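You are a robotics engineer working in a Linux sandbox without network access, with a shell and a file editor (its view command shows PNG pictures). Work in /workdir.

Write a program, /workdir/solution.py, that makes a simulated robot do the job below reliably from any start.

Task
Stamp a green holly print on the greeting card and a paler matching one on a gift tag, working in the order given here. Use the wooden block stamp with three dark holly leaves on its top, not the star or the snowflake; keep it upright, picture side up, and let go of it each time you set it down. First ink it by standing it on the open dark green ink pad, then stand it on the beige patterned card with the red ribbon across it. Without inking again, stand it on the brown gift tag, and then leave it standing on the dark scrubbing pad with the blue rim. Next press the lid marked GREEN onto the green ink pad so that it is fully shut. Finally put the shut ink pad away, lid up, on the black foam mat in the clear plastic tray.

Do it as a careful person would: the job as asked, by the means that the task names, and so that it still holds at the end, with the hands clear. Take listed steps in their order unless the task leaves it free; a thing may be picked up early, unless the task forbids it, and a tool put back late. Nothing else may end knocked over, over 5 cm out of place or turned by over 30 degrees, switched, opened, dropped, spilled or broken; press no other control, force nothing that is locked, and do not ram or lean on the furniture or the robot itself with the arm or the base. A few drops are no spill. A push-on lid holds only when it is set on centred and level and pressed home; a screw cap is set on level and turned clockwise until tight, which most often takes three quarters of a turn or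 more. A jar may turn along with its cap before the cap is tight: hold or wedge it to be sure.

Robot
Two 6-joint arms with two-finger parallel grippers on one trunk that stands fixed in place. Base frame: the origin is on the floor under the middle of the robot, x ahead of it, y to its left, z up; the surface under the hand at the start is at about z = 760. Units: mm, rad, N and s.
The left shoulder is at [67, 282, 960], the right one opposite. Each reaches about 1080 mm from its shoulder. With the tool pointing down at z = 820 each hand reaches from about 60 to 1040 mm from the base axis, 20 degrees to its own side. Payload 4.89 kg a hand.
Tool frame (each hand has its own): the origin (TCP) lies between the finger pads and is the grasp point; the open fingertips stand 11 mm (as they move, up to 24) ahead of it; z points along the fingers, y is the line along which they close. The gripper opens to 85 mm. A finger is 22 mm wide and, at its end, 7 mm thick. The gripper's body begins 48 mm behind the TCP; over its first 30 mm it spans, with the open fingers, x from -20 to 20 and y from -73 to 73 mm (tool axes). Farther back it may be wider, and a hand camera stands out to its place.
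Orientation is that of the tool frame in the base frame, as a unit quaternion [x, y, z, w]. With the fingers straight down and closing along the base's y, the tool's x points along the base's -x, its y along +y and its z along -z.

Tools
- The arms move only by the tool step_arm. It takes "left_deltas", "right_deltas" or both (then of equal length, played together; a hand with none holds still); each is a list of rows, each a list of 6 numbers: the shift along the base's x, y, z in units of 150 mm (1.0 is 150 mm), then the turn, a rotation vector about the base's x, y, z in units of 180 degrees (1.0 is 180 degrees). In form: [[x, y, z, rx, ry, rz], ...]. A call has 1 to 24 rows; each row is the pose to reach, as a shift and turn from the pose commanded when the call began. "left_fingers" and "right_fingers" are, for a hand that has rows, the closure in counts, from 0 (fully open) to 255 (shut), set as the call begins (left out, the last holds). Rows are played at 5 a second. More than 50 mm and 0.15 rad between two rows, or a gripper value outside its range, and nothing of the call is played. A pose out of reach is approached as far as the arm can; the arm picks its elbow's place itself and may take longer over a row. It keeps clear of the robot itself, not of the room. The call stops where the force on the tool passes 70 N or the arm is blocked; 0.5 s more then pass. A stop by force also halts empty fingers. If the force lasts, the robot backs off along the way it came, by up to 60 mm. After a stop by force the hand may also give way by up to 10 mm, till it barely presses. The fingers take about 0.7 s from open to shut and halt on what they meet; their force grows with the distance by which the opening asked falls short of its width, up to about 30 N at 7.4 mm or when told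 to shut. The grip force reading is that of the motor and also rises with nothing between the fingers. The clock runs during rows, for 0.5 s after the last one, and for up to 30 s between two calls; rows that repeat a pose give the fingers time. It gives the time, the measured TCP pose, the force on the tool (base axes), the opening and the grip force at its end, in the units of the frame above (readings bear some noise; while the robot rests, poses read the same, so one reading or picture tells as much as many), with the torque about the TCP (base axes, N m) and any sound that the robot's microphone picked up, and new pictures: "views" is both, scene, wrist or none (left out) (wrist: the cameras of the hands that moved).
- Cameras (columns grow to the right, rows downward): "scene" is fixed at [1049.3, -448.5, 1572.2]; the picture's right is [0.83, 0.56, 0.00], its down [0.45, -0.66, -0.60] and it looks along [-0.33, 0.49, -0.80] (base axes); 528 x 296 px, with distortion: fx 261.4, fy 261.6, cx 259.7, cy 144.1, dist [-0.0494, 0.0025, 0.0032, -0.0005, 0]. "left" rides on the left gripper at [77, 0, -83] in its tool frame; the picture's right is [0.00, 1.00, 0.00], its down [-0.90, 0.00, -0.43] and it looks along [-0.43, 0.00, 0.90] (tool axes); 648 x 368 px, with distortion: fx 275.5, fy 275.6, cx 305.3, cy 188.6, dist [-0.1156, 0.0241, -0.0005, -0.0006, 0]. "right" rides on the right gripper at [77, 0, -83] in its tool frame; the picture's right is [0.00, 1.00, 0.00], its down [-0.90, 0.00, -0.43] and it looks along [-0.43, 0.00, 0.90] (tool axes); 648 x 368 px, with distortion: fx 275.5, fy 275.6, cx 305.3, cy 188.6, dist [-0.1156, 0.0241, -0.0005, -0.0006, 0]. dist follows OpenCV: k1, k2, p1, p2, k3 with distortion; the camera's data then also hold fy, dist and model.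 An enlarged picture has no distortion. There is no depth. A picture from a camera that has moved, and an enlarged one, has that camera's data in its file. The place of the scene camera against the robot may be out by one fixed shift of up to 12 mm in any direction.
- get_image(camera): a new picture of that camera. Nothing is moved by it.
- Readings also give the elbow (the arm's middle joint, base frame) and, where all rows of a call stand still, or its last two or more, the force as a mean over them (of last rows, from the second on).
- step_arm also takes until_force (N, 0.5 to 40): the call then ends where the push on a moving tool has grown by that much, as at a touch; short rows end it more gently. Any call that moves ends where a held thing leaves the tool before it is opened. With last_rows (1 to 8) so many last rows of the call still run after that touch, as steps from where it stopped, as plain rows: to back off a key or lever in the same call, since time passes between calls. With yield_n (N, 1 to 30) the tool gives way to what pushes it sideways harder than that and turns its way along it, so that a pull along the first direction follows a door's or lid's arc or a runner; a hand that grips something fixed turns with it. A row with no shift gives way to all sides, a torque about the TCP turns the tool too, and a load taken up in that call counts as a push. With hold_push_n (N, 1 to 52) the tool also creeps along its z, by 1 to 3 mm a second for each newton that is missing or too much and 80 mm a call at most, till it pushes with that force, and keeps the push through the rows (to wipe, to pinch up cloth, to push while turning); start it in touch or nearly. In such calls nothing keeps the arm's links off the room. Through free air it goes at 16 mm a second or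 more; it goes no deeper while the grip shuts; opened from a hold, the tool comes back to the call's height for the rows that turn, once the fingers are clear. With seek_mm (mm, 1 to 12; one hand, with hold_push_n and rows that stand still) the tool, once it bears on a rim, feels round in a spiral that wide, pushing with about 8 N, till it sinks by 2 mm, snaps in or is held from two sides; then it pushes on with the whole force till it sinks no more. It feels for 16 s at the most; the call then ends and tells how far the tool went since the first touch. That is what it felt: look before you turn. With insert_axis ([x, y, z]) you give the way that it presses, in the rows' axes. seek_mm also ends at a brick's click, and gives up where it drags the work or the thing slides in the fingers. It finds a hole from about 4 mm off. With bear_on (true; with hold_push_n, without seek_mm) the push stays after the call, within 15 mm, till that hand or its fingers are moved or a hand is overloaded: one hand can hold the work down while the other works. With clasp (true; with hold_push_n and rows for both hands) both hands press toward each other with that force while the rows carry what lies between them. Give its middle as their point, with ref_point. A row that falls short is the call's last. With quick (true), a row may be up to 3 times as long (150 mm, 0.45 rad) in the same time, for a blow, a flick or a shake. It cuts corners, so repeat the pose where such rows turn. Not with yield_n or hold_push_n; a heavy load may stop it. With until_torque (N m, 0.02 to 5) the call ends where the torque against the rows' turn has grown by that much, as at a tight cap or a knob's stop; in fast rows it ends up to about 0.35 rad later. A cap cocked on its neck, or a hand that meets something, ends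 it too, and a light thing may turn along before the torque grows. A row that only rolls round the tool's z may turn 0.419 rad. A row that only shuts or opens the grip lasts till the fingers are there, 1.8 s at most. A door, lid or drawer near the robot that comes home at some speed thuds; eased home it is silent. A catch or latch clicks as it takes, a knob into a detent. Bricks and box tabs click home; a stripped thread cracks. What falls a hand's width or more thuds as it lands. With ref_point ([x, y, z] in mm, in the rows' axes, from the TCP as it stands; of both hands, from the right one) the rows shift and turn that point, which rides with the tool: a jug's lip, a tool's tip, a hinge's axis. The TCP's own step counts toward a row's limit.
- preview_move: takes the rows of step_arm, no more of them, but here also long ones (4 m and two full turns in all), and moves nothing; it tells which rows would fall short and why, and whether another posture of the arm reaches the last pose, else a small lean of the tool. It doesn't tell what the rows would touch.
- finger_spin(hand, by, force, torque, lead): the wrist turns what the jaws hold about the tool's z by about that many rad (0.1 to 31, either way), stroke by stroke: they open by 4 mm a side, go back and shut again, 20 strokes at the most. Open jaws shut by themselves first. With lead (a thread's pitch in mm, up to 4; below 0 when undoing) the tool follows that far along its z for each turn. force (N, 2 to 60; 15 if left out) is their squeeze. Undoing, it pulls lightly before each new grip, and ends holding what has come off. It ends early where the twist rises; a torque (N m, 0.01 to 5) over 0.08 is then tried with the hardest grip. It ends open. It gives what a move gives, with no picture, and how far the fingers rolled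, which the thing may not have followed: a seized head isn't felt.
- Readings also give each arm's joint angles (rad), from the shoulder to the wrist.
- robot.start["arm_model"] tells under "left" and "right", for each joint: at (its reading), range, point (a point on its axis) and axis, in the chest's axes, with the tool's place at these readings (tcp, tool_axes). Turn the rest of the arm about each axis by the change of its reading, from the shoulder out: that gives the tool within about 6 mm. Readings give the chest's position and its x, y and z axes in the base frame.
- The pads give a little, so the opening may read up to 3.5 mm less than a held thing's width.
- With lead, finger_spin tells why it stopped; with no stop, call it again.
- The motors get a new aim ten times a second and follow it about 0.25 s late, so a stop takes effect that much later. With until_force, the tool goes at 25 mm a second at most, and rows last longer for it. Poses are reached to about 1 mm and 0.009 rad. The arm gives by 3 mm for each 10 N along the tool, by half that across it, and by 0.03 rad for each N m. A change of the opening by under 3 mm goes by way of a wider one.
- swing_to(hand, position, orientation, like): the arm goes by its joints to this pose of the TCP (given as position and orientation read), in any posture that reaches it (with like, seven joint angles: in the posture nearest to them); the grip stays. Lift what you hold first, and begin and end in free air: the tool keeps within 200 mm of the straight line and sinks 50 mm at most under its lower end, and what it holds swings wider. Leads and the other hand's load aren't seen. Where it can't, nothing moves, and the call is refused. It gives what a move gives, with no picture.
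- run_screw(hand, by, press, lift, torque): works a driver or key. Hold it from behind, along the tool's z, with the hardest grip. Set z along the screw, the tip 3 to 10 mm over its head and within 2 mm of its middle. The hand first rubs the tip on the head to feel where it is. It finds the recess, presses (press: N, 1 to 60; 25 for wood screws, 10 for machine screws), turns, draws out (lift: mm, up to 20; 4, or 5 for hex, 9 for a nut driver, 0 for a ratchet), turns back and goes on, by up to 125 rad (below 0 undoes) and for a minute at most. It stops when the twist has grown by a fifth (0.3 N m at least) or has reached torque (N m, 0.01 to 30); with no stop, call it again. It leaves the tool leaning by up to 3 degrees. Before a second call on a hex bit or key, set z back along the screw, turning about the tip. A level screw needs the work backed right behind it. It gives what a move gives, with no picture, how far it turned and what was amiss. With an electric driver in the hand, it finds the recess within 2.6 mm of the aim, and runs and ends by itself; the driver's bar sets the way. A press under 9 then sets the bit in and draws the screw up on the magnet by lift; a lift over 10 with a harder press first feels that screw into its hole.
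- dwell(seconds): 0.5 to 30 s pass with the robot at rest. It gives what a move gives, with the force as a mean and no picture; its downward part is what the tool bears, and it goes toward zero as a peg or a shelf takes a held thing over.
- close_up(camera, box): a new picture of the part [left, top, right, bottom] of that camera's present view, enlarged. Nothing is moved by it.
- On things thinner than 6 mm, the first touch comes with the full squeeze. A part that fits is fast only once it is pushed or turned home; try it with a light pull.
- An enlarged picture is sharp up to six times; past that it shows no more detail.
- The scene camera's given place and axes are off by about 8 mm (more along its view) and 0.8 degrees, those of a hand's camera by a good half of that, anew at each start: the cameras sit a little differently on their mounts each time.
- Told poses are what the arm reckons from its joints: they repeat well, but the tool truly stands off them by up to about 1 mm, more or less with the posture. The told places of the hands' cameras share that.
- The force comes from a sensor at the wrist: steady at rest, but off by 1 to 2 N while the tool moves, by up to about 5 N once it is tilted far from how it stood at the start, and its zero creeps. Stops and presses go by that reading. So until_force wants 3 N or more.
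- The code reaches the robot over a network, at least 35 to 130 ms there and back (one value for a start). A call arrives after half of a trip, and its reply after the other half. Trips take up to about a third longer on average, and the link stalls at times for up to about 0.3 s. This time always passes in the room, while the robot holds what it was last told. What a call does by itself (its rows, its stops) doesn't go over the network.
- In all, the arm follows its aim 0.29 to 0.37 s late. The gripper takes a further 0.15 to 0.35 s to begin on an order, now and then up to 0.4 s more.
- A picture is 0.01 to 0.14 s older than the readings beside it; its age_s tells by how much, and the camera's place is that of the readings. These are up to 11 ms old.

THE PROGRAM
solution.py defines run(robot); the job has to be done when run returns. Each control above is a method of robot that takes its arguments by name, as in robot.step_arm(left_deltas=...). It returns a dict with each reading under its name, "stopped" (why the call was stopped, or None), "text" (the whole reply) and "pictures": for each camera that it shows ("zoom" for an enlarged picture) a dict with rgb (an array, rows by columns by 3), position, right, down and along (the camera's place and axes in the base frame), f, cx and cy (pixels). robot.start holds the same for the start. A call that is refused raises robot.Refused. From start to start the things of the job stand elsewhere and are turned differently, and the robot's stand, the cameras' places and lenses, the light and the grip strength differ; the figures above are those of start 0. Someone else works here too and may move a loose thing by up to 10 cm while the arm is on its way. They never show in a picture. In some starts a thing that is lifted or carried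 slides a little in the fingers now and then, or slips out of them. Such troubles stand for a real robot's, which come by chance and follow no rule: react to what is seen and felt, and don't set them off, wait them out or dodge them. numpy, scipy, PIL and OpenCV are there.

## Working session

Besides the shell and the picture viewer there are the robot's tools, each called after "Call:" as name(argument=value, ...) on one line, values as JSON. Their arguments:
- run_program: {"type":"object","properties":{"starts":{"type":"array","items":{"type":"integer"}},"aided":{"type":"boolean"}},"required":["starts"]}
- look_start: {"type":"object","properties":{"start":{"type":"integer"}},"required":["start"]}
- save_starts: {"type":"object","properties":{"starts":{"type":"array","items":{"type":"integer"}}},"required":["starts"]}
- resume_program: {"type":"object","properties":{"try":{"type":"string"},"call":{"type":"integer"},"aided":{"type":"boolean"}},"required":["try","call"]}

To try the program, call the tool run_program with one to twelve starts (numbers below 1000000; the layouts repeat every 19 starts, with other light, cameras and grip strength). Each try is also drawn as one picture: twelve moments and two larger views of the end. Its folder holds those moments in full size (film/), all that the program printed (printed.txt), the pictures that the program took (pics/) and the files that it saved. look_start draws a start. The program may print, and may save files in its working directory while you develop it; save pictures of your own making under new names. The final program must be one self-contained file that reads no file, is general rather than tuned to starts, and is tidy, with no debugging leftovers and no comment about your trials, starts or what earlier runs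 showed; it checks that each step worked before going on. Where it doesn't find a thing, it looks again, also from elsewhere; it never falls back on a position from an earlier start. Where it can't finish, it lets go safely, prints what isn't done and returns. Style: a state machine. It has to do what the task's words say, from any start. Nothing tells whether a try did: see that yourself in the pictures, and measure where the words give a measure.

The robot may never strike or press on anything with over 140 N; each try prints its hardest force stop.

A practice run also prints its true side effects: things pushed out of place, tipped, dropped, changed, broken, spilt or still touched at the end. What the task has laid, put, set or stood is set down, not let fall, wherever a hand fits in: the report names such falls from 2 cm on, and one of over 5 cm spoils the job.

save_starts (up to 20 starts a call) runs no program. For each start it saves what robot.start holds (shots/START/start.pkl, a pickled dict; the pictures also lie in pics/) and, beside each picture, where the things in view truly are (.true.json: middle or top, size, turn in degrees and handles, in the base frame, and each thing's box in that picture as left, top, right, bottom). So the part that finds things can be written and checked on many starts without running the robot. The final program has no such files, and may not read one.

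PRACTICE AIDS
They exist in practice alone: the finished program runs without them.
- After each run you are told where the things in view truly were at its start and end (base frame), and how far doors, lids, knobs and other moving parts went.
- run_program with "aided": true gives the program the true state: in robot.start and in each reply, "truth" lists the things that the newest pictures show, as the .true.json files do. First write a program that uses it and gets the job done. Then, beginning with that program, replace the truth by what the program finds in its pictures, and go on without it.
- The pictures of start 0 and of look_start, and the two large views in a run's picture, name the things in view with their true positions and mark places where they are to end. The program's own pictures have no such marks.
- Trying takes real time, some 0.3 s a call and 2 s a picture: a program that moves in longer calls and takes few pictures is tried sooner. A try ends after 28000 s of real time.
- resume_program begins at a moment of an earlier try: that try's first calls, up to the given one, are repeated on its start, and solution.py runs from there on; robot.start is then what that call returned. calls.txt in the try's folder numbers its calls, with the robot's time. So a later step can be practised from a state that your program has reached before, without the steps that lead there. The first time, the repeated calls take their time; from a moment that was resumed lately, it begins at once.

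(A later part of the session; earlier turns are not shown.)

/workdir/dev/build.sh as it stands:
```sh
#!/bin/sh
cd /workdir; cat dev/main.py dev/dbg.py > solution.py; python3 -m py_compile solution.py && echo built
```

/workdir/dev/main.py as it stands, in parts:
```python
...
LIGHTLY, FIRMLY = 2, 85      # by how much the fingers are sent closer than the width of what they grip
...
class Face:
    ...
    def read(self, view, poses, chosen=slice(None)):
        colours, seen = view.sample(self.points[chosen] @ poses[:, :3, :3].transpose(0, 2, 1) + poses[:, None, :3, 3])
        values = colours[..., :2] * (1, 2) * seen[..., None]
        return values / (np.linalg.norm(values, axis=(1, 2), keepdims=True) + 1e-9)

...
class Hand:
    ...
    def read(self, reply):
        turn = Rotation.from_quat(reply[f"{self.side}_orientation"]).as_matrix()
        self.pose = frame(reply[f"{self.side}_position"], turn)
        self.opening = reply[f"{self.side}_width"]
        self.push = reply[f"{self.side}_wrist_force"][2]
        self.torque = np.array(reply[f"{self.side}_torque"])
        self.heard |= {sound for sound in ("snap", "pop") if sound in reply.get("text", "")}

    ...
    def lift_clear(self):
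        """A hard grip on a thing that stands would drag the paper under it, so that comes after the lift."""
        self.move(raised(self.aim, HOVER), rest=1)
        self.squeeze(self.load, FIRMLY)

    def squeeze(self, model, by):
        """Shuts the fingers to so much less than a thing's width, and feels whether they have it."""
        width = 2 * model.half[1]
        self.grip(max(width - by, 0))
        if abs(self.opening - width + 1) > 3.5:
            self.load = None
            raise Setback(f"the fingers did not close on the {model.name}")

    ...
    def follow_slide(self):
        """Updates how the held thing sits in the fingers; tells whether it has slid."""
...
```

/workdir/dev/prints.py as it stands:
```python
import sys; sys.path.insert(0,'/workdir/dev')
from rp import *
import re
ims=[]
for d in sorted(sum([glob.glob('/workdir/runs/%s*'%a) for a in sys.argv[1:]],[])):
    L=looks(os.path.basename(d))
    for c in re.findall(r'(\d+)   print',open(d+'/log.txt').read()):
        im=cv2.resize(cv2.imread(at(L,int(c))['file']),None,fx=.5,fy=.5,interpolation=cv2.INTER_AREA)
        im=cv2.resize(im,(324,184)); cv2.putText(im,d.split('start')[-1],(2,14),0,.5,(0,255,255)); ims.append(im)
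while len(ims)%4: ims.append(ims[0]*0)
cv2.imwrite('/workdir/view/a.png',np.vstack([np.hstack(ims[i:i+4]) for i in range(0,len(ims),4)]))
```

Call:
run_program(starts=[100,101,102,103,104,105,106,107,108,109], aided=true)

```text
start 100: the program ran to its end; ended at 350 s after 339 calls; force stops 0; side effects: none; picture: runs/047_start100/film.png
truly, at the start (base frame, mm): holly stamp middle [641.0, 241.0, 772.0], turned 107.0 degrees; green ink pad middle [916.0, 194.0, 768.0], turned -53.0 degrees; acetate card front middle [895.0, -82.0, 761.0], turned -137.0 degrees; kraft gift tag middle [573.0, 147.0, 760.0], turned 19.0 degrees; stamp scrubbing pad middle [569.0, -11.0, 767.0], turned -74.0 degrees; black foam stamping mat middle [855.0, -285.0, 770.0], turned -103.0 degrees; felt ink blender middle [582.0, 350.0, 793.0], turned -90.0 degrees; eraser middle [580.0, 440.0, 766.0], turned -70.0 degrees; snowflake stamp middle [450.0, 350.0, 772.0], turned -90.0 degrees; stamping platform lid middle [730.0, 390.0, 780.0], turned to -0.2 degrees (shut 0.0, open 115.0); star stamp middle [450.0, 250.0, 772.0], turned -90.0 degrees; greeting cling stamp middle [725.0, 390.0, 775.0], turned -90.0 degrees; stamping platform middle [730.0, 390.0, 772.0], turned -90.0 degrees; cream gift tag middle [585.0, -140.0, 760.0], turned 7.0 degrees; embossing machine crank middle [775.0, 556.0, 906.0], turned to 0.0 degrees (shut 0.0, open 360.0); square stamp block middle [690.0, 165.0, 766.0], turned -99.0 degrees
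truly, at the end (base frame, mm): holly stamp middle [568.0, -10.0, 787.0], turned 106.0 degrees; green ink pad middle [853.0, -285.0, 784.0], turned -14.0 degrees; acetate card front middle [895.0, -82.0, 761.0], turned -137.0 degrees; kraft gift tag middle [571.0, 147.0, 760.0], turned 19.0 degrees; stamp scrubbing pad middle [569.0, -11.0, 767.0], turned -74.0 degrees; black foam stamping mat middle [855.0, -285.0, 770.0], turned -103.0 degrees; green ink pad lid middle [853.0, -285.0, 789.0], turned -14.0 degrees; clear plastic tray middle [870.0, -288.0, 775.0], turned -104.0 degrees; red pearl sticker middle [767.0, -183.0, 762.0], turned -90.0 degrees; red pearl sticker middle [769.0, -172.0, 762.0], turned -90.0 degrees; red pearl sticker middle [771.0, -162.0, 762.0], turned -90.0 degrees; red pearl sticker middle [773.0, -151.0, 762.0], turned -90.0 degrees; red pearl sticker middle [774.0, -140.0, 762.0], turned -90.0 degrees; pearl sticker sheet middle [750.0, -158.0, 760.0], turned -100.0 degrees; seal press lever middle [902.0, -505.0, 830.0], turned to 24.0 degrees (shut 24.0, open 0.0); red pearl sticker middle [776.0, -130.0, 762.0], turned -90.0 degrees
truly, parts that move: stamping platform lid turns from 0 (shut) to 115 (open) degrees: -0.2 at the start, -0.2 to -0.2 on the way, -0.2 at the end; embossing machine crank turns from 0 (shut) to 360 (open) degrees: 0 at the start, 0 to 0 on the way, 0 at the end; stamp cleaner pump slides from 0 (shut) to 6 (open) mm: -0 at the start, -0 to -0 on the way, -0 at the end; seal press lever turns from 24 (shut) to 0 (open) degrees: 24 at the start, 24 to 24 on the way, 24 at the end

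start 101: the program ran to its end; ended at 337 s after 339 calls; force stops 0; side effects: none; picture: runs/047_start101/film.png
truly, at the start (base frame, mm): holly stamp middle [794.0, 319.0, 772.0], turned 42.0 degrees; green ink pad middle [943.0, 233.0, 768.0], turned -29.0 degrees; acetate card front middle [895.0, -31.0, 761.0], turned -137.0 degrees; kraft gift tag middle [720.0, 80.0, 760.0], turned 0.0 degrees; stamp scrubbing pad middle [641.0, 53.0, 767.0], turned 96.0 degrees; black foam stamping mat middle [855.0, -235.0, 770.0], turned -103.0 degrees; pearl sticker sheet middle [749.0, -107.0, 760.0], turned -100.0 degrees; cream gift tag middle [585.0, -90.0, 760.0], turned 7.0 degrees; gem sticker sheet middle [735.0, -38.0, 760.0], turned -72.0 degrees; gold border sticker middle [753.0, -34.0, 761.0], turned -72.0 degrees; felt ink blender middle [582.0, 400.0, 793.0], turned -90.0 degrees; white card blank middle [603.0, -335.0, 760.0], turned 1.0 degrees; clear plastic tray middle [870.0, -237.0, 775.0], turned -104.0 degrees; stamping platform lid middle [730.0, 440.0, 780.0], turned to -0.2 degrees (shut 0.0, open 115.0); eraser middle [580.0, 490.0, 766.0], turned -70.0 degrees; greeting cling stamp middle [725.0, 440.0, 775.0], turned -90.0 degrees
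truly, at the end (base frame, mm): holly stamp middle [640.0, 52.0, 787.0], turned 96.0 degrees; green ink pad middle [856.0, -235.0, 784.0], turned -14.0 degrees; acetate card front middle [895.0, -32.0, 761.0], turned -137.0 degrees; kraft gift tag middle [720.0, 79.0, 760.0], turned 0.0 degrees; stamp scrubbing pad middle [641.0, 53.0, 767.0], turned 96.0 degrees; black foam stamping mat middle [855.0, -235.0, 770.0], turned -103.0 degrees; green ink pad lid middle [856.0, -235.0, 789.0], turned -14.0 degrees; clear plastic tray middle [870.0, -237.0, 775.0], turned -104.0 degrees; red pearl sticker middle [767.0, -133.0, 762.0], turned -90.0 degrees; red pearl sticker middle [768.0, -122.0, 762.0], turned -90.0 degrees; red pearl sticker middle [771.0, -112.0, 762.0], turned -90.0 degrees; red pearl sticker middle [773.0, -101.0, 762.0], turned -90.0 degrees; red pearl sticker middle [774.0, -90.0, 762.0], turned -90.0 degrees; pearl sticker sheet middle [750.0, -108.0, 760.0], turned -100.0 degrees; seal press lever middle [902.0, -455.0, 830.0], turned to 24.0 degrees (shut 24.0, open 0.0); red pearl sticker middle [776.0, -80.0, 762.0], turned -90.0 degrees
truly, parts that move: stamping platform lid turns from 0 (shut) to 115 (open) degrees: -0.2 at the start, -0.2 to -0.2 on the way, -0.2 at the end; stamp cleaner pump slides from 0 (shut) to 6 (open) mm: -0 at the start, -0 to -0 on the way, -0 at the end; heat tool switch slides from 0 (shut) to 8 (open) mm: 0 at the start, 0 to 0 on the way, 0 at the end; seal press lever turns from 24 (shut) to 0 (open) degrees: 24 at the start, 24 to 24 on the way, 24 at the end

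start 102: the program ran to its end; ended at 373 s after 346 calls; force stops 0; side effects: none; picture: runs/047_start102/film.png
truly, at the start (base frame, mm): holly stamp middle [522.0, 203.0, 772.0], turned 6.0 degrees; green ink pad middle [893.0, 166.0, 768.0], turned -2.0 degrees; acetate card front middle [845.0, -82.0, 761.0], turned -137.0 degrees; kraft gift tag middle [670.0, 30.0, 760.0], turned 0.0 degrees; stamp scrubbing pad middle [553.0, -6.0, 767.0], turned -156.0 degrees; black foam stamping mat middle [805.0, -285.0, 770.0], turned -103.0 degrees; white card blank middle [553.0, -385.0, 760.0], turned 1.0 degrees; felt ink blender middle [532.0, 350.0, 793.0], turned -90.0 degrees; cream gift tag middle [535.0, -140.0, 760.0], turned 7.0 degrees; pearl sticker sheet middle [699.0, -158.0, 760.0], turned -100.0 degrees; square stamp block middle [640.0, 165.0, 766.0], turned -99.0 degrees; stamping platform lid middle [680.0, 390.0, 780.0], turned to -0.2 degrees (shut 0.0, open 115.0); greeting cling stamp middle [675.0, 390.0, 775.0], turned -90.0 degrees; black fine liner middle [643.0, -498.0, 766.0], turned -177.0 degrees; stamping platform middle [680.0, 390.0, 772.0], turned -90.0 degrees; star stamp middle [400.0, 250.0, 772.0], turned -90.0 degrees
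truly, at the end (base frame, mm): holly stamp middle [553.0, -6.0, 787.0], turned 24.0 degrees; green ink pad middle [805.0, -284.0, 784.0], turned -13.0 degrees; acetate card front middle [845.0, -82.0, 761.0], turned -137.0 degrees; kraft gift tag middle [670.0, 30.0, 760.0], turned 0.0 degrees; stamp scrubbing pad middle [553.0, -6.0, 767.0], turned -156.0 degrees; black foam stamping mat middle [805.0, -285.0, 770.0], turned -103.0 degrees; green ink pad lid middle [805.0, -284.0, 789.0], turned -13.0 degrees; clear plastic tray middle [820.0, -288.0, 775.0], turned -104.0 degrees; red pearl sticker middle [716.0, -183.0, 762.0], turned -90.0 degrees; red pearl sticker middle [718.0, -173.0, 762.0], turned -90.0 degrees; red pearl sticker middle [721.0, -162.0, 762.0], turned -90.0 degrees; red pearl sticker middle [722.0, -151.0, 762.0], turned -90.0 degrees; red pearl sticker middle [724.0, -141.0, 762.0], turned -90.0 degrees; pearl sticker sheet middle [699.0, -158.0, 760.0], turned -100.0 degrees; seal press lever middle [852.0, -505.0, 830.0], turned to 24.0 degrees (shut 24.0, open 0.0); red pearl sticker middle [726.0, -130.0, 762.0], turned -90.0 degrees
truly, parts that move: stamping platform lid turns from 0 (shut) to 115 (open) degrees: -0.2 at the start, -0.2 to -0.2 on the way, -0.2 at the end; stamp cleaner pump slides from 0 (shut) to 6 (open) mm: -0 at the start, -0 to -0 on the way, -0 at the end; embossing machine crank turns from 0 (shut) to 360 (open) degrees: 0 at the start, 0 to 0 on the way, 0 at the end; seal press lever turns from 24 (shut) to 0 (open) degrees: 24 at the start, 24 to 24 on the way, 24 at the end
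Setback: the holly stamp is no longer where it was

start 103: the program ran to its end; ended at 350 s after 327 calls; force stops 0; side effects: none; picture: runs/047_start103/film.png
truly, at the start (base frame, mm): holly stamp middle [562.0, 208.0, 772.0], turned 21.0 degrees; green ink pad middle [840.0, 185.0, 768.0], turned -97.0 degrees; acetate card front middle [845.0, -82.0, 761.0], turned -137.0 degrees; kraft gift tag middle [670.0, 30.0, 760.0], turned 0.0 degrees; stamp scrubbing pad middle [530.0, 20.0, 767.0], turned -55.0 degrees; black foam stamping mat middle [805.0, -285.0, 770.0], turned -103.0 degrees; pearl sticker sheet middle [699.0, -158.0, 760.0], turned -100.0 degrees; cream gift tag middle [535.0, -140.0, 760.0], turned 7.0 degrees; gem sticker sheet middle [685.0, -88.0, 760.0], turned -72.0 degrees; gold border sticker middle [703.0, -84.0, 761.0], turned -72.0 degrees; felt ink blender middle [532.0, 350.0, 793.0], turned -90.0 degrees; square stamp block middle [640.0, 165.0, 766.0], turned -99.0 degrees; clear plastic tray middle [820.0, -288.0, 775.0], turned -104.0 degrees; white card blank middle [553.0, -385.0, 760.0], turned 1.0 degrees; stamping platform lid middle [680.0, 390.0, 780.0], turned to -0.2 degrees (shut 0.0, open 115.0); scalloped stamp block middle [380.0, -150.0, 772.0], turned -90.0 degrees
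truly, at the end (base frame, mm): holly stamp middle [529.0, 20.0, 787.0], turned 35.0 degrees; green ink pad middle [805.0, -284.0, 784.0], turned -13.0 degrees; acetate card front middle [845.0, -82.0, 761.0], turned -137.0 degrees; kraft gift tag middle [670.0, 29.0, 760.0], turned 0.0 degrees; stamp scrubbing pad middle [530.0, 20.0, 767.0], turned -55.0 degrees; black foam stamping mat middle [805.0, -285.0, 770.0], turned -103.0 degrees; green ink pad lid middle [805.0, -284.0, 789.0], turned -13.0 degrees; clear plastic tray middle [820.0, -288.0, 775.0], turned -104.0 degrees; red pearl sticker middle [716.0, -183.0, 762.0], turned -90.0 degrees; red pearl sticker middle [718.0, -173.0, 762.0], turned -90.0 degrees; red pearl sticker middle [721.0, -162.0, 762.0], turned -90.0 degrees; red pearl sticker middle [722.0, -152.0, 762.0], turned -90.0 degrees; red pearl sticker middle [724.0, -141.0, 762.0], turned -90.0 degrees; pearl sticker sheet middle [699.0, -158.0, 760.0], turned -100.0 degrees; seal press lever middle [852.0, -505.0, 830.0], turned to 24.0 degrees (shut 24.0, open 0.0); red pearl sticker middle [726.0, -130.0, 762.0], turned -90.0 degrees
truly, parts that move: stamping platform lid turns from 0 (shut) to 115 (open) degrees: -0.2 at the start, -0.2 to -0.2 on the way, -0.2 at the end; stamp cleaner pump slides from 0 (shut) to 6 (open) mm: -0 at the start, -0 to -0 on the way, -0 at the end; embossing machine crank turns from 0 (shut) to 360 (open) degrees: 0 at the start, 0 to 0 on the way, 0 at the end; seal press lever turns from 24 (shut) to 0 (open) degrees: 24 at the start, 24 to 24 on the way, 24 at the end

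start 104: the program ran to its end; ended at 422 s after 378 calls; force stops 0; side effects: none; picture: runs/047_start104/film.png
truly, at the start (base frame, mm): holly stamp middle [755.0, 46.0, 772.0], turned 28.0 degrees; green ink pad middle [915.0, 160.0, 768.0], turned 161.0 degrees; acetate card front middle [895.0, -82.0, 761.0], turned -137.0 degrees; kraft gift tag middle [658.0, -166.0, 760.0], turned -10.0 degrees; stamp scrubbing pad middle [644.0, 28.0, 767.0], turned 90.0 degrees; black foam stamping mat middle [855.0, -285.0, 770.0], turned -103.0 degrees; scalloped stamp block middle [430.0, -150.0, 772.0], turned -90.0 degrees; cream gift tag middle [585.0, -140.0, 760.0], turned 7.0 degrees; felt ink blender middle [582.0, 350.0, 793.0], turned -90.0 degrees; white card blank middle [603.0, -385.0, 760.0], turned 1.0 degrees; star stamp middle [450.0, 250.0, 772.0], turned -90.0 degrees; square stamp block middle [690.0, 165.0, 766.0], turned -99.0 degrees; pearl sticker sheet middle [749.0, -158.0, 760.0], turned -100.0 degrees; gem sticker sheet middle [735.0, -88.0, 760.0], turned -72.0 degrees; gold border sticker middle [753.0, -84.0, 761.0], turned -72.0 degrees; snowflake stamp middle [450.0, 350.0, 772.0], turned -90.0 degrees
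truly, at the end (base frame, mm): holly stamp middle [643.0, 27.0, 787.0], turned -1.0 degrees; green ink pad middle [854.0, -285.0, 784.0], turned 166.0 degrees; acetate card front middle [895.0, -82.0, 761.0], turned -137.0 degrees; kraft gift tag middle [658.0, -166.0, 760.0], turned -10.0 degrees; stamp scrubbing pad middle [644.0, 28.0, 767.0], turned 90.0 degrees; black foam stamping mat middle [855.0, -285.0, 770.0], turned -103.0 degrees; green ink pad lid middle [854.0, -285.0, 789.0], turned -14.0 degrees; clear plastic tray middle [870.0, -288.0, 775.0], turned -104.0 degrees; red pearl sticker middle [766.0, -183.0, 762.0], turned -90.0 degrees; red pearl sticker middle [768.0, -173.0, 762.0], turned -90.0 degrees; red pearl sticker middle [771.0, -162.0, 762.0], turned -90.0 degrees; red pearl sticker middle [772.0, -151.0, 762.0], turned -90.0 degrees; red pearl sticker middle [774.0, -141.0, 762.0], turned -90.0 degrees; pearl sticker sheet middle [749.0, -158.0, 760.0], turned -100.0 degrees; seal press lever middle [902.0, -505.0, 830.0], turned to 24.0 degrees (shut 24.0, open 0.0); red pearl sticker middle [776.0, -130.0, 762.0], turned -90.0 degrees
truly, parts that move: stamp cleaner pump slides from 0 (shut) to 6 (open) mm: -0 at the start, -0 to -0 on the way, -0 at the end; stamping platform lid turns from 0 (shut) to 115 (open) degrees: -0.2 at the start, -0.2 to -0.2 on the way, -0.2 at the end; embossing machine crank turns from 0 (shut) to 360 (open) degrees: 0 at the start, 0 to 0 on the way, 0 at the end; seal press lever turns from 24 (shut) to 0 (open) degrees: 24 at the start, 24 to 24 on the way, 24 at the end
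Setback: the holly stamp did not come down on its place

start 105: the program ran to its end; ended at 344 s after 332 calls; force stops 0; side effects: none; picture: runs/047_start105/film.png
truly, at the start (base frame, mm): holly stamp middle [615.0, 263.0, 772.0], turned 57.0 degrees; green ink pad middle [900.0, 156.0, 768.0], turned -111.0 degrees; acetate card front middle [895.0, -82.0, 761.0], turned -137.0 degrees; kraft gift tag middle [670.0, 65.0, 760.0], turned 178.0 degrees; stamp scrubbing pad middle [560.0, 71.0, 767.0], turned 61.0 degrees; black foam stamping mat middle [855.0, -285.0, 770.0], turned -103.0 degrees; felt ink blender middle [582.0, 350.0, 793.0], turned -90.0 degrees; stamping platform lid middle [730.0, 390.0, 780.0], turned to -0.2 degrees (shut 0.0, open 115.0); greeting cling stamp middle [725.0, 390.0, 775.0], turned -90.0 degrees; square stamp block middle [690.0, 165.0, 766.0], turned -99.0 degrees; stamping platform middle [730.0, 390.0, 772.0], turned -90.0 degrees; eraser middle [580.0, 440.0, 766.0], turned -70.0 degrees; cream gift tag middle [585.0, -140.0, 760.0], turned 7.0 degrees; scalloped stamp block middle [430.0, -150.0, 772.0], turned -90.0 degrees; green ink pad lid middle [800.0, 160.0, 766.0], turned -90.0 degrees; star stamp middle [450.0, 250.0, 772.0], turned -90.0 degrees
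truly, at the end (base frame, mm): holly stamp middle [559.0, 71.0, 787.0], turned -30.0 degrees; green ink pad middle [853.0, -286.0, 784.0], turned 166.0 degrees; acetate card front middle [895.0, -82.0, 761.0], turned -137.0 degrees; kraft gift tag middle [670.0, 66.0, 760.0], turned 179.0 degrees; stamp scrubbing pad middle [560.0, 71.0, 767.0], turned 61.0 degrees; black foam stamping mat middle [855.0, -285.0, 770.0], turned -103.0 degrees; green ink pad lid middle [853.0, -286.0, 789.0], turned -14.0 degrees; clear plastic tray middle [870.0, -288.0, 775.0], turned -104.0 degrees; red pearl sticker middle [766.0, -183.0, 762.0], turned -90.0 degrees; red pearl sticker middle [768.0, -173.0, 762.0], turned -90.0 degrees; red pearl sticker middle [771.0, -162.0, 762.0], turned -90.0 degrees; red pearl sticker middle [772.0, -152.0, 762.0], turned -90.0 degrees; red pearl sticker middle [774.0, -141.0, 762.0], turned -90.0 degrees; pearl sticker sheet middle [749.0, -158.0, 760.0], turned -100.0 degrees; seal press lever middle [902.0, -505.0, 830.0], turned to 24.0 degrees (shut 24.0, open 0.0); red pearl sticker middle [776.0, -130.0, 762.0], turned -90.0 degrees
truly, parts that move: stamping platform lid turns from 0 (shut) to 115 (open) degrees: -0.2 at the start, -0.2 to -0.2 on the way, -0.2 at the end; embossing machine crank turns from 0 (shut) to 360 (open) degrees: 0 at the start, 0 to 0 on the way, 0 at the end; stamp cleaner pump slides from 0 (shut) to 6 (open) mm: -0 at the start, -0 to -0 on the way, -0 at the end; seal press lever turns from 24 (shut) to 0 (open) degrees: 24 at the start, 24 to 24 on the way, 24 at the end

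start 106: the program ran to its end; ended at 365 s after 329 calls; force stops 0; side effects: none; picture: runs/047_start106/film.png
truly, at the start (base frame, mm): holly stamp middle [511.0, 170.0, 772.0], turned 163.0 degrees; green ink pad middle [863.0, 157.0, 768.0], turned -132.0 degrees; acetate card front middle [845.0, -82.0, 761.0], turned -137.0 degrees; kraft gift tag middle [674.0, 8.0, 760.0], turned -145.0 degrees; stamp scrubbing pad middle [539.0, 41.0, 767.0], turned 178.0 degrees; black foam stamping mat middle [805.0, -285.0, 770.0], turned -103.0 degrees; square stamp block middle [640.0, 165.0, 766.0], turned -99.0 degrees; felt ink blender middle [532.0, 350.0, 793.0], turned -90.0 degrees; stamping platform lid middle [680.0, 390.0, 780.0], turned to -0.2 degrees (shut 0.0, open 115.0); green ink pad lid middle [750.0, 160.0, 766.0], turned -90.0 degrees; greeting cling stamp middle [675.0, 390.0, 775.0], turned -90.0 degrees; cream gift tag middle [535.0, -140.0, 760.0], turned 7.0 degrees; pearl sticker sheet middle [699.0, -158.0, 760.0], turned -100.0 degrees; stamping platform middle [680.0, 390.0, 772.0], turned -90.0 degrees; gem sticker sheet middle [685.0, -88.0, 760.0], turned -72.0 degrees; gold border sticker middle [703.0, -84.0, 761.0], turned -72.0 degrees
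truly, at the end (base frame, mm): holly stamp middle [538.0, 41.0, 787.0], turned -93.0 degrees; green ink pad middle [801.0, -287.0, 784.0], turned 164.0 degrees; acetate card front middle [845.0, -82.0, 761.0], turned -137.0 degrees; kraft gift tag middle [674.0, 8.0, 760.0], turned -145.0 degrees; stamp scrubbing pad middle [539.0, 41.0, 767.0], turned 178.0 degrees; black foam stamping mat middle [805.0, -286.0, 770.0], turned -103.0 degrees; green ink pad lid middle [801.0, -287.0, 789.0], turned -15.0 degrees; clear plastic tray middle [820.0, -289.0, 775.0], turned -104.0 degrees; red pearl sticker middle [716.0, -183.0, 762.0], turned -90.0 degrees; red pearl sticker middle [718.0, -173.0, 762.0], turned -90.0 degrees; red pearl sticker middle [721.0, -162.0, 762.0], turned -90.0 degrees; red pearl sticker middle [722.0, -152.0, 762.0], turned -90.0 degrees; red pearl sticker middle [724.0, -141.0, 762.0], turned -90.0 degrees; pearl sticker sheet middle [699.0, -158.0, 760.0], turned -100.0 degrees; seal press lever middle [852.0, -505.0, 830.0], turned to 24.0 degrees (shut 24.0, open 0.0); red pearl sticker middle [726.0, -130.0, 762.0], turned -90.0 degrees
truly, parts that move: stamping platform lid turns from 0 (shut) to 115 (open) degrees: -0.2 at the start, -0.2 to -0.2 on the way, -0.2 at the end; stamp cleaner pump slides from 0 (shut) to 6 (open) mm: -0 at the start, -0 to -0 on the way, -0 at the end; embossing machine crank turns from 0 (shut) to 360 (open) degrees: 0 at the start, 0 to 0 on the way, 0 at the end; seal press lever turns from 24 (shut) to 0 (open) degrees: 24 at the start, 24 to 24 on the way, 24 at the end

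start 107: the program ran to its end; ended at 382 s after 349 calls; force stops 0; side effects: none; picture: runs/047_start107/film.png
truly, at the start (base frame, mm): holly stamp middle [732.0, 248.0, 772.0], turned -100.0 degrees; green ink pad middle [870.0, 170.0, 768.0], turned -90.0 degrees; acetate card front middle [845.0, -82.0, 761.0], turned -137.0 degrees; kraft gift tag middle [670.0, 30.0, 760.0], turned 0.0 degrees; stamp scrubbing pad middle [583.0, -6.0, 767.0], turned -96.0 degrees; black foam stamping mat middle [805.0, -285.0, 770.0], turned -103.0 degrees; stamping platform lid middle [680.0, 390.0, 780.0], turned to -0.2 degrees (shut 0.0, open 115.0); greeting cling stamp middle [675.0, 390.0, 775.0], turned -90.0 degrees; felt ink blender middle [532.0, 350.0, 793.0], turned -90.0 degrees; stamping platform middle [680.0, 390.0, 772.0], turned -90.0 degrees; embossing machine crank middle [725.0, 556.0, 906.0], turned to 0.0 degrees (shut 0.0, open 360.0); square stamp block middle [640.0, 165.0, 766.0], turned -99.0 degrees; eraser middle [530.0, 440.0, 766.0], turned -70.0 degrees; green ink pad lid middle [750.0, 160.0, 766.0], turned -90.0 degrees; cream gift tag middle [535.0, -140.0, 760.0], turned 7.0 degrees; snowflake stamp middle [400.0, 350.0, 772.0], turned -90.0 degrees
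truly, at the end (base frame, mm): holly stamp middle [582.0, -7.0, 787.0], turned -6.0 degrees; green ink pad middle [805.0, -285.0, 784.0], turned -13.0 degrees; acetate card front middle [845.0, -81.0, 761.0], turned -137.0 degrees; kraft gift tag middle [670.0, 31.0, 760.0], turned 0.0 degrees; stamp scrubbing pad middle [583.0, -6.0, 767.0], turned -96.0 degrees; black foam stamping mat middle [805.0, -285.0, 770.0], turned -103.0 degrees; green ink pad lid middle [805.0, -285.0, 789.0], turned -13.0 degrees; clear plastic tray middle [820.0, -288.0, 775.0], turned -104.0 degrees; red pearl sticker middle [717.0, -183.0, 762.0], turned -90.0 degrees; red pearl sticker middle [718.0, -172.0, 762.0], turned -90.0 degrees; red pearl sticker middle [721.0, -162.0, 762.0], turned -90.0 degrees; red pearl sticker middle [723.0, -151.0, 762.0], turned -90.0 degrees; red pearl sticker middle [724.0, -140.0, 762.0], turned -90.0 degrees; pearl sticker sheet middle [699.0, -158.0, 760.0], turned -100.0 degrees; seal press lever middle [852.0, -505.0, 830.0], turned to 24.0 degrees (shut 24.0, open 0.0); red pearl sticker middle [726.0, -130.0, 762.0], turned -90.0 degrees
truly, parts that move: stamping platform lid turns from 0 (shut) to 115 (open) degrees: -0.2 at the start, -0.2 to -0.2 on the way, -0.2 at the end; embossing machine crank turns from 0 (shut) to 360 (open) degrees: 0 at the start, 0 to 0 on the way, 0 at the end; stamp cleaner pump slides from 0 (shut) to 6 (open) mm: -0 at the start, -0 to -0 on the way, -0 at the end; seal press lever turns from 24 (shut) to 0 (open) degrees: 24 at the start, 24 to 24 on the way, 24 at the end
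Setback: the shut ink pad slipped out of the fingers

start 108: the program ran to its end; ended at 352 s after 331 calls; force stops 0; side effects: none; picture: runs/047_start108/film.png
truly, at the start (base frame, mm): holly stamp middle [622.0, 194.0, 772.0], turned -78.0 degrees; green ink pad middle [895.0, 137.0, 768.0], turned -121.0 degrees; acetate card front middle [845.0, -132.0, 761.0], turned -137.0 degrees; kraft gift tag middle [529.0, -80.0, 760.0], turned 93.0 degrees; stamp scrubbing pad middle [524.0, 80.0, 767.0], turned -76.0 degrees; black foam stamping mat middle [805.0, -335.0, 770.0], turned -103.0 degrees; cream gift tag middle [535.0, -190.0, 760.0], turned 7.0 degrees; pearl sticker sheet middle [699.0, -208.0, 760.0], turned -100.0 degrees; gem sticker sheet middle [685.0, -138.0, 760.0], turned -72.0 degrees; gold border sticker middle [703.0, -134.0, 761.0], turned -72.0 degrees; felt ink blender middle [532.0, 300.0, 793.0], turned -90.0 degrees; star stamp middle [400.0, 200.0, 772.0], turned -90.0 degrees; white card blank middle [553.0, -435.0, 760.0], turned 1.0 degrees; scalloped stamp block middle [380.0, -200.0, 772.0], turned -90.0 degrees; snowflake stamp middle [400.0, 300.0, 772.0], turned -90.0 degrees; eraser middle [530.0, 390.0, 766.0], turned -70.0 degrees
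truly, at the end (base frame, mm): holly stamp middle [524.0, 81.0, 787.0], turned -77.0 degrees; green ink pad middle [805.0, -335.0, 784.0], turned 167.0 degrees; acetate card front middle [845.0, -131.0, 761.0], turned -137.0 degrees; kraft gift tag middle [529.0, -80.0, 760.0], turned 93.0 degrees; stamp scrubbing pad middle [524.0, 80.0, 767.0], turned -76.0 degrees; black foam stamping mat middle [805.0, -335.0, 770.0], turned -103.0 degrees; green ink pad lid middle [805.0, -335.0, 789.0], turned -13.0 degrees; clear plastic tray middle [820.0, -338.0, 775.0], turned -104.0 degrees; red pearl sticker middle [717.0, -233.0, 762.0], turned -90.0 degrees; red pearl sticker middle [718.0, -222.0, 762.0], turned -90.0 degrees; red pearl sticker middle [721.0, -212.0, 762.0], turned -90.0 degrees; red pearl sticker middle [722.0, -201.0, 762.0], turned -90.0 degrees; red pearl sticker middle [724.0, -190.0, 762.0], turned -90.0 degrees; pearl sticker sheet middle [699.0, -208.0, 760.0], turned -100.0 degrees; seal press lever middle [852.0, -555.0, 830.0], turned to 24.0 degrees (shut 24.0, open 0.0); red pearl sticker middle [726.0, -180.0, 762.0], turned -90.0 degrees
truly, parts that move: stamping platform lid turns from 0 (shut) to 115 (open) degrees: -0.2 at the start, -0.2 to -0.2 on the way, -0.2 at the end; embossing machine crank turns from 0 (shut) to 360 (open) degrees: 0 at the start, 0 to 0 on the way, 0 at the end; seal press lever turns from 24 (shut) to 0 (open) degrees: 24 at the start, 24 to 24 on the way, 24 at the end

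start 109: the program ran to its end; ended at 365 s after 343 calls; force stops 0; side effects: none; picture: runs/047_start109/film.png
truly, at the start (base frame, mm): holly stamp middle [553.0, 220.0, 772.0], turned -52.0 degrees; green ink pad middle [897.0, 143.0, 768.0], turned 160.0 degrees; acetate card front middle [845.0, -132.0, 761.0], turned -137.0 degrees; kraft gift tag middle [558.0, 93.0, 760.0], turned 5.0 degrees; stamp scrubbing pad middle [583.0, -38.0, 767.0], turned -99.0 degrees; black foam stamping mat middle [805.0, -335.0, 770.0], turned -103.0 degrees; felt ink blender middle [532.0, 300.0, 793.0], turned -90.0 degrees; stamping platform lid middle [680.0, 340.0, 780.0], turned to -0.2 degrees (shut 0.0, open 115.0); greeting cling stamp middle [675.0, 340.0, 775.0], turned -90.0 degrees; square stamp block middle [640.0, 115.0, 766.0], turned -99.0 degrees; stamping platform middle [680.0, 340.0, 772.0], turned -90.0 degrees; eraser middle [530.0, 390.0, 766.0], turned -70.0 degrees; green ink pad lid middle [750.0, 110.0, 766.0], turned -90.0 degrees; star stamp middle [400.0, 200.0, 772.0], turned -90.0 degrees; snowflake stamp middle [400.0, 300.0, 772.0], turned -90.0 degrees; embossing machine crank middle [725.0, 506.0, 906.0], turned to 0.0 degrees (shut 0.0, open 360.0)
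truly, at the end (base frame, mm): holly stamp middle [581.0, -38.0, 787.0], turned -100.0 degrees; green ink pad middle [804.0, -334.0, 784.0], turned 167.0 degrees; acetate card front middle [845.0, -132.0, 761.0], turned -137.0 degrees; kraft gift tag middle [558.0, 93.0, 760.0], turned 5.0 degrees; stamp scrubbing pad middle [583.0, -38.0, 767.0], turned -99.0 degrees; black foam stamping mat middle [805.0, -335.0, 770.0], turned -103.0 degrees; green ink pad lid middle [804.0, -334.0, 789.0], turned -13.0 degrees; clear plastic tray middle [820.0, -338.0, 775.0], turned -104.0 degrees; red pearl sticker middle [716.0, -233.0, 762.0], turned -90.0 degrees; red pearl sticker middle [718.0, -223.0, 762.0], turned -90.0 degrees; red pearl sticker middle [721.0, -212.0, 762.0], turned -90.0 degrees; red pearl sticker middle [722.0, -201.0, 762.0], turned -90.0 degrees; red pearl sticker middle [724.0, -191.0, 762.0], turned -90.0 degrees; pearl sticker sheet middle [699.0, -208.0, 760.0], turned -100.0 degrees; seal press lever middle [852.0, -555.0, 830.0], turned to 24.0 degrees (shut 24.0, open 0.0); red pearl sticker middle [726.0, -180.0, 762.0], turned -90.0 degrees
truly, parts that move: stamping platform lid turns from 0 (shut) to 115 (open) degrees: -0.2 at the start, -0.2 to -0.2 on the way, -0.2 at the end; embossing machine crank turns from 0 (shut) to 360 (open) degrees: 0 at the start, 0 to 0 on the way, 0 at the end; seal press lever turns from 24 (shut) to 0 (open) degrees: 24 at the start, 24 to 24 on the way, 24 at the end
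```

```bash
cd /workdir; python3 dev/sum.py 047; python3 dev/prints.py 047
```

```text
047_start100 bear 12 11 11 9 12 | print [43, 20] | touch ['1.10 err [0.67 -1.04]'] snap ["{'snap'} 0.10"] [] | lean 0,12,12,0,6,0,0, room ['80'] tips 0.2 7.5 7.7
047_start101 bear 10 10 11 9 12 | print [44, 22] | touch ['1.60 err [-0.16 -0.76]'] snap ["{'snap'} 0.00"] [] | lean 0,6,6,0,12,0,0, room ['80'] tips 0.4 7.8 8.3
047_start102 bear 11 11 11 10 14 | print [60, 16] | touch ['1.50 err [0.14 -0.02]'] snap ["{'snap'} 0.20"] [] | lean 0,0,0,0,0,0,0,0, room ['80'] tips 0.3 7.7 8.0
    low 37:still holly sta -0.17; 61:hold holly sta 0.54; 131:still card 0.36;
    err 37:still holly sta -11.38 -99.0 2.5;
    slides [('65', '0.16 3.56 2.11', '0.92'), ('152', '0.65 4.28 -0.68', '0.98')]
    37 !! Setback: the holly stamp is no longer where it was
047_start103 bear 11 11 11 10 13 | print [55, 22] | touch ['1.40 err [-0.03 -0.50]'] snap ["{'snap'} 0.10"] [] | lean 0,0,0,0,0,0,0, room ['80'] tips 0.4 7.8 7.7
    low 112:still card 0.44;
    slides [('132', '1.30 1.58 4.77', '0.79'), ('137', '-1.14 0.88 -5.12', '0.91'), ('178', '-0.21 5.22 0.75', '0.93')]
047_start104 bear 12 11 18 12 11 11 9 13 | print [49, 29] | touch ['1.80 err [0.66 1.29]'] snap ["{'snap'} 0.50"] [] | lean 0,12,12,0,6,0,0, room ['81'] tips 0.4 7.4 7.5
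    low 174:hold holly sta 0.54;
    slides [('48', '0.31 2.62 0.40', '0.93'), ('76', '-0.12 6.24 0.46', '0.92'), ('151', '2.34 4.81 -2.84', '0.94')]
    73 !! Setback: the holly stamp did not come down on its place
    113   not seen gift tag
047_start105 bear 10 11 11 9 13 | print [42, 24] | touch ['1.30 err [0.88 0.37]'] snap ["{'snap'} -0.00"] [] | lean 0,12,12,0,0,0,0, room ['80'] tips 0.1 6.8 8.3
047_start106 bear 12 11 12 10 13 | print [52, 24] | touch ['1.40 err [-0.75 0.61]'] snap ["{'snap'} -0.20"] [] | lean 0,0,0,0,0,0,0, room ['80'] tips 0.4 7.5 8.0
    low 113:still card 0.36; 299:spot shut ink  0.64;
    err 318:still foam mat -1.10 -1.74 -2.7;
    slides [('48', '-0.47 4.96 0.48', '0.97'), ('134', '0.29 5.32 0.52', '0.99')]
047_start107 bear 11 10 11 9 13 | print [47, 22] | touch ['1.20 err [0.65 0.51]'] snap ["{'snap'} 0.10"] [] | lean 0,0,0,0,0,0,0,0, room ['80', '80'] tips -0.1 7.4 8.1 8.2
    low 111:still card 0.35; 319:spot shut ink  0.63;
    slides [('106', '-0.15 4.43 1.66', '0.97')]
    252 !! Setback: the shut ink pad slipped out of the fingers
047_start108 bear 11 11 11 9 13 | print [49, 21] | touch ['1.20 err [0.54 -0.07]'] snap ["{'snap'} 0.10"] [] | lean 0,6,6,0,0,0,0, room ['74'] tips 0.1 7.7 7.6
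047_start109 bear 12 11 11 9 12 | print [51, 21] | touch ['1.50 err [1.70 -0.75]'] snap ["{'snap'} 0.30"] [] | lean 0,6,6,0,6,0,0, room ['80'] tips 0.9 6.8 8.4
    low 41:hold holly sta 0.51;
```

View /workdir/view/a.png

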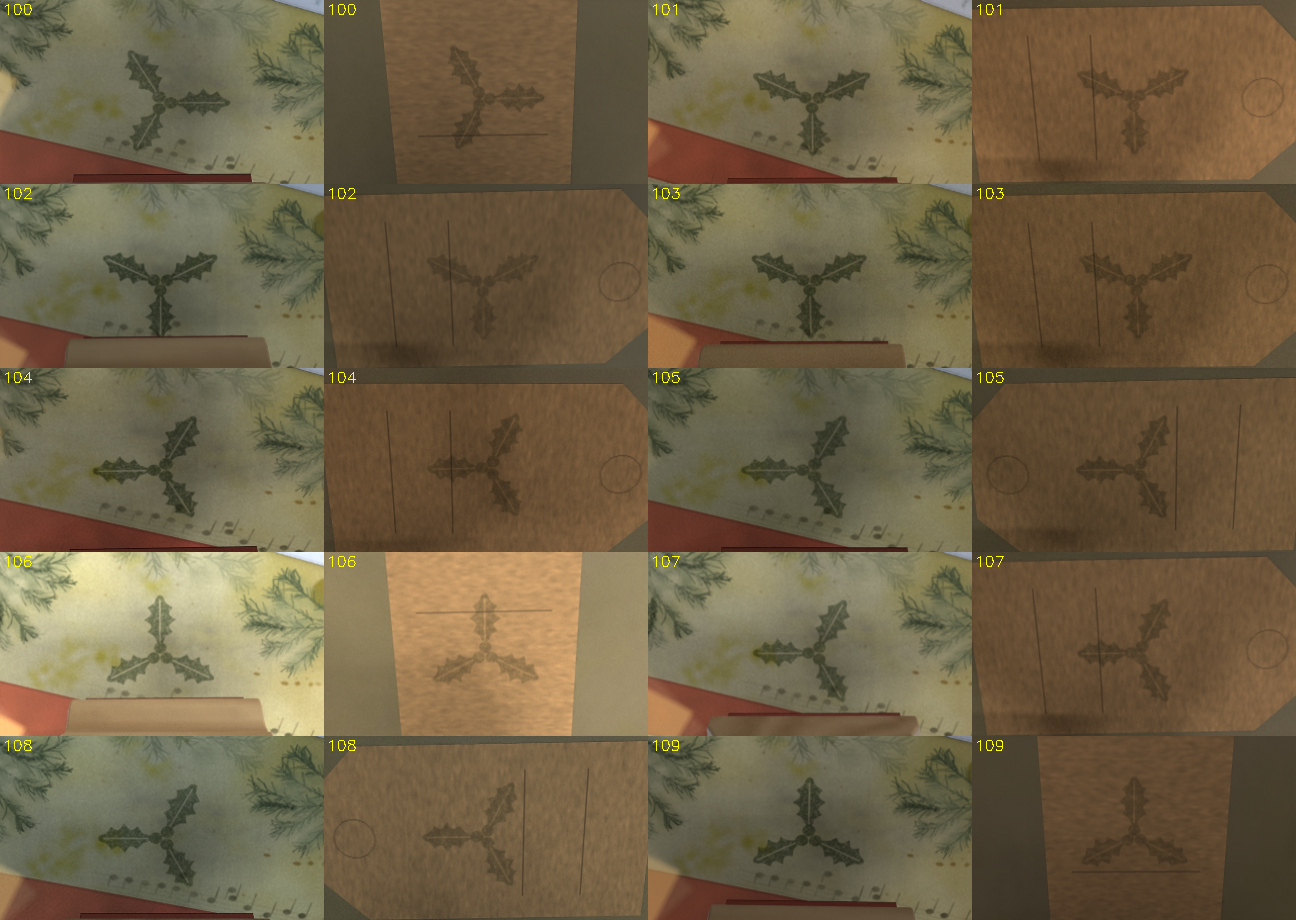

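```bash
cd /workdir; awk '$1>=58 && $1<=118' runs/047_start104/log.txt | grep -v "azimuth\|lean?" | cut -c1-140 | head -70; echo ------; awk '$1>=296' runs/047_start106/log.txt | grep -v "azimuth\|lean?" | cut -c1-170
```

```text
58     . l 2 [915.6 161.2 806.4] [0.20 0.60 11.90] 39.90 
58   bear 11.80
59     . l 1 [914.7 161.2 806.6] [-0.20 0.30 1.00] 39.90 
60     . l 1 [914.8 161.1 806.6] [0.10 0.50 0.30] 52.80 
61     . l 1 [914.8 161.2 806.6] [0.30 0.50 0.20] 39.90 
62     . l 2 [914.8 161.0 812.7] [-0.10 0.50 -0.80] 39.90 
63     . l 1 [914.9 161.0 812.6] [-0.30 0.60 -1.10] 39.90 
64     . l 5 [915.3 161.1 806.6] [-2.00 0.80 8.30] 39.90 
65     . l 2 [915.5 161.1 806.6] [-1.10 0.70 8.40] 39.90 
66     . l 2 [915.8 161.0 806.6] [-2.00 0.90 9.80] 39.90 
66   bear 10.90
67     . l 1 [915.0 160.9 806.7] [0.30 0.40 0.80] 39.90 
68     . l 1 [915.0 160.9 806.7] [-0.30 0.30 -0.30] 52.80 
69     . l 1 [915.0 160.9 806.8] [-0.20 0.30 -0.10] 39.90 
70     . l 2 [914.6 160.7 812.8] [-0.30 0.00 -0.40] 39.90 
71     . l 1 [914.7 160.7 812.9] [0.00 0.30 -0.30] 39.90 
72     . l 5 [915.1 160.6 812.6] [-3.30 0.70 17.70] 39.90 
72   bear 18.00
73     . l 1 [915.6 161.4 813.0] [0.10 -0.10 0.60] 39.90 
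73   pressed ink the stamp early 6.68 tilt 0.05 t=106.1
73 !! Setback: the holly stamp did not come down on its place
73 recover ink the stamp
74 carry ink the stamp t=107.2
75     . l 4 [915.5 161.1 828.5] [0.10 0.00 -0.30] 39.90 
76   slide [-0.12 6.24 0.46] like 0.92 err [-0.47 2.17 0.44] tilt 0.6 true 0
78     . l 3 [914.5 161.1 834.5] [-0.20 0.20 -0.80] 39.90 
79   slide [-0.12 0.13 -0.29] like 0.92 err [-0.06 1.93 0.30] tilt 0.4 true 1
81   still ink pad [-0.78 0.49 -0.16] q 0.89 shown 0.35 tilt 0.00 err [0.44 1.78] -0.1
81 set_down ink the stamp
83     . l 3 [913.4 161.6 818.5] [0.10 0.10 0.10] 39.90 
84   slide [-0.21 0.24 -0.20] like 0.92 err [-0.09 1.41 0.20] tilt 0.3 true 1
84 press ink the stamp
85     . l 5 [913.9 161.7 812.7] [0.00 0.20 8.10] 39.90 
86     . l 2 [914.1 161.7 812.7] [-0.60 0.30 10.00] 39.90 
87     . l 2 [914.3 161.7 812.7] [-0.30 0.00 10.00] 39.90 
88     . l 2 [914.4 161.7 812.9] [-0.60 0.40 12.00] 39.90 
88   bear 11.90
89     . l 1 [913.4 161.4 813.1] [0.50 0.30 1.10] 39.90 
90     . l 1 [913.4 161.7 811.7] [0.30 -0.10 0.10] 52.80 
91     . l 1 [913.4 161.7 811.9] [0.50 0.30 0.30] 39.90 
92     . l 2 [913.3 161.4 818.0] [0.10 0.10 -0.30] 39.90 
93     . l 1 [913.3 161.4 818.0] [0.20 0.10 -0.80] 39.90 
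94     . l 5 [913.8 161.5 812.2] [-1.10 0.70 5.00] 39.90 
95     . l 2 [914.1 161.5 812.1] [-1.70 0.50 8.30] 39.90 
96     . l 2 [914.5 161.5 812.2] [-1.70 0.60 10.00] 39.90 
96   bear 10.80
97     . l 1 [913.4 161.6 812.2] [0.20 0.40 1.00] 39.90 
98     . l 1 [913.3 161.5 812.3] [-0.40 0.10 0.00] 54.10 
99     . l 1 [913.3 161.5 812.3] [-0.20 0.10 0.50] 39.90 
100     . l 2 [913.3 161.4 817.3] [0.00 -0.10 -0.40] 39.90 
101     . l 1 [913.3 161.3 817.3] [0.10 -0.50 -0.50] 39.90 
102     . l 4 [913.4 161.2 812.4] [-1.10 0.20 5.80] 39.90 
103     . l 2 [913.7 161.2 812.3] [-1.50 0.10 8.00] 39.90 
104     . l 2 [913.9 161.3 812.3] [-1.00 -1.50 10.20] 39.90 
104   bear 10.70
105     . l 1 [914.1 161.5 812.4] [-0.10 0.00 2.60] 39.90 
105   pressed ink the stamp early -0.16 tilt 0.23 t=142.9
106     . l 1 [913.9 161.5 812.0] [-0.40 0.40 -0.40] 54.10 
107     . l 3 [913.7 161.6 843.8] [-0.10 -0.20 -0.40] 54.10 
107 check ink the stamp
109   still holly stamp [0.58 -0.27 -0.71] q 0.88 shown 1.00 tilt 0.00 err [0.94 1.16] 0.7
109 tick_off ink the stamp
109 begin stamp the card
109 prepare stamp the card
110     . l 1 [913.8 161.6 843.8] [0.00 0.00 -0.70] 85.10 
112     . l 14 [519.5 200.1 1019.3] [0.40 0.00 0.00] 85.10 
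113   not seen gift tag
114     . l 9 [599.3 19.90 989.5] [0.00 0.50 0.10] 85.10 
116   spot gift tag [658.9 -165.5 760.4] -9.69 q 0.86 shown 0.77 dz 1.22 tilt 0.00 err [0.89 0.47] 0.3
118     . l 10 [669.2 -175.7 884.1] [-0.10 0.20 0.20] 85.10 
------
297     . r 16 [545.4 182.4 884.6] [0.40 -0.20 0.10] 85.30 
299   spot shut ink pad [536.2 170.9 779.3] -26.33 q 0.64 shown 1.00 dz 0.38 tilt 0.00 err [1.20 0.86] 0.7
299 pick put the ink pad on the foam mat
301 put the ink pad on the foam mat lean 0 yaws -26.33 -13.33
302     . r 1 [545.4 182.3 884.7] [0.40 -0.10 0.10] 75.30 
303     . r 12 [535.8 171.1 807.7] [0.20 -0.20 0.70] 75.30 
305   still shut ink pad [0.03 -0.95 -0.09] q 0.85 shown 1.00 tilt 0.00 err [1.23 -0.09] 0.6
306     . r 10 [536.2 170.1 784.7] [0.40 -0.20 0.80] 75.30 
306   straddle 7.98
307     . r 1 [536.2 170.2 784.8] [0.30 -0.30 1.30] 68.00 
309   hold shut ink pad q 0.89 vs centred [-0.25 0.23 0.02] err [1.67 -0.78] 0.5
310     . r 2 [535.9 170.3 791.1] [0.30 -0.10 -0.80] 68.00 
311     . r 1 [536.0 170.3 790.9] [0.40 0.20 -0.50] 68.00 
311 carry put the ink pad on the foam mat t=346.7
312     . r 5 [535.9 170.1 823.1] [0.30 -0.50 -0.60] 68.00 
313   slide [0.01 0.14 0.05] like 0.99 err [1.34 -0.89 1.81] tilt 0.1 true 0
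315     . r 18 [804.9 -284.7 822.4] [0.30 -0.40 -0.20] 68.00 
316   slide [0.04 0.11 0.01] like 0.98 err [1.39 -0.57 2.14] tilt 0.3 true 0
318   still foam mat [-1.76 -1.81 -2.39] q 0.78 shown 0.14 tilt 0.00 err [-1.10 -1.74] -2.7
318 set_down put the ink pad on the foam mat
320     . r 3 [802.5 -286.6 807.3] [0.00 -0.10 0.10] 68.00 
321   slide [0.04 0.11 0.01] like 0.98 err [0.92 -0.44 2.04] tilt 0.1 true 0
321 press put the ink pad on the foam mat
322     . r 13 [802.7 -286.7 800.9] [0.60 -0.30 1.90] 68.00 stopped in row 10 (right hand): the force on the tool changed by as much as was asked; the
322   pressed put the ink pad on the foam mat early 0.10 tilt 0.12 t=358.3
323     . r 1 [802.7 -286.7 801.0] [0.00 -0.20 0.80] 75.30 
324     . r 3 [802.7 -286.5 827.7] [0.20 -0.60 0.10] 75.30 
324 check put the ink pad on the foam mat
326   still shut ink pad [-0.04 -0.95 -0.03] q 0.75 shown 1.00 tilt 0.00 err [2.12 -0.52] 0.3
326 tick_off put the ink pad on the foam mat
326 begin []
326 finish []
327     . r 4 [802.5 -286.6 858.0] [0.10 -0.30 0.00] 75.30 
329     . r 3 [803.0 -286.6 954.6] [0.00 -0.70 -0.10] 75.30 
```

```bash
cd /workdir; python3 - <<'E'
p='dev/main.py'; s=open(p).read()
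a='''        self.squeeze(self.load, FIRMLY)
'''
assert s.count(a)==1
s=s.replace(a,a+'''        self.follow_slide()
''')
open(p,'w').write(s)
E
sh dev/build.sh
```

```text
built
```

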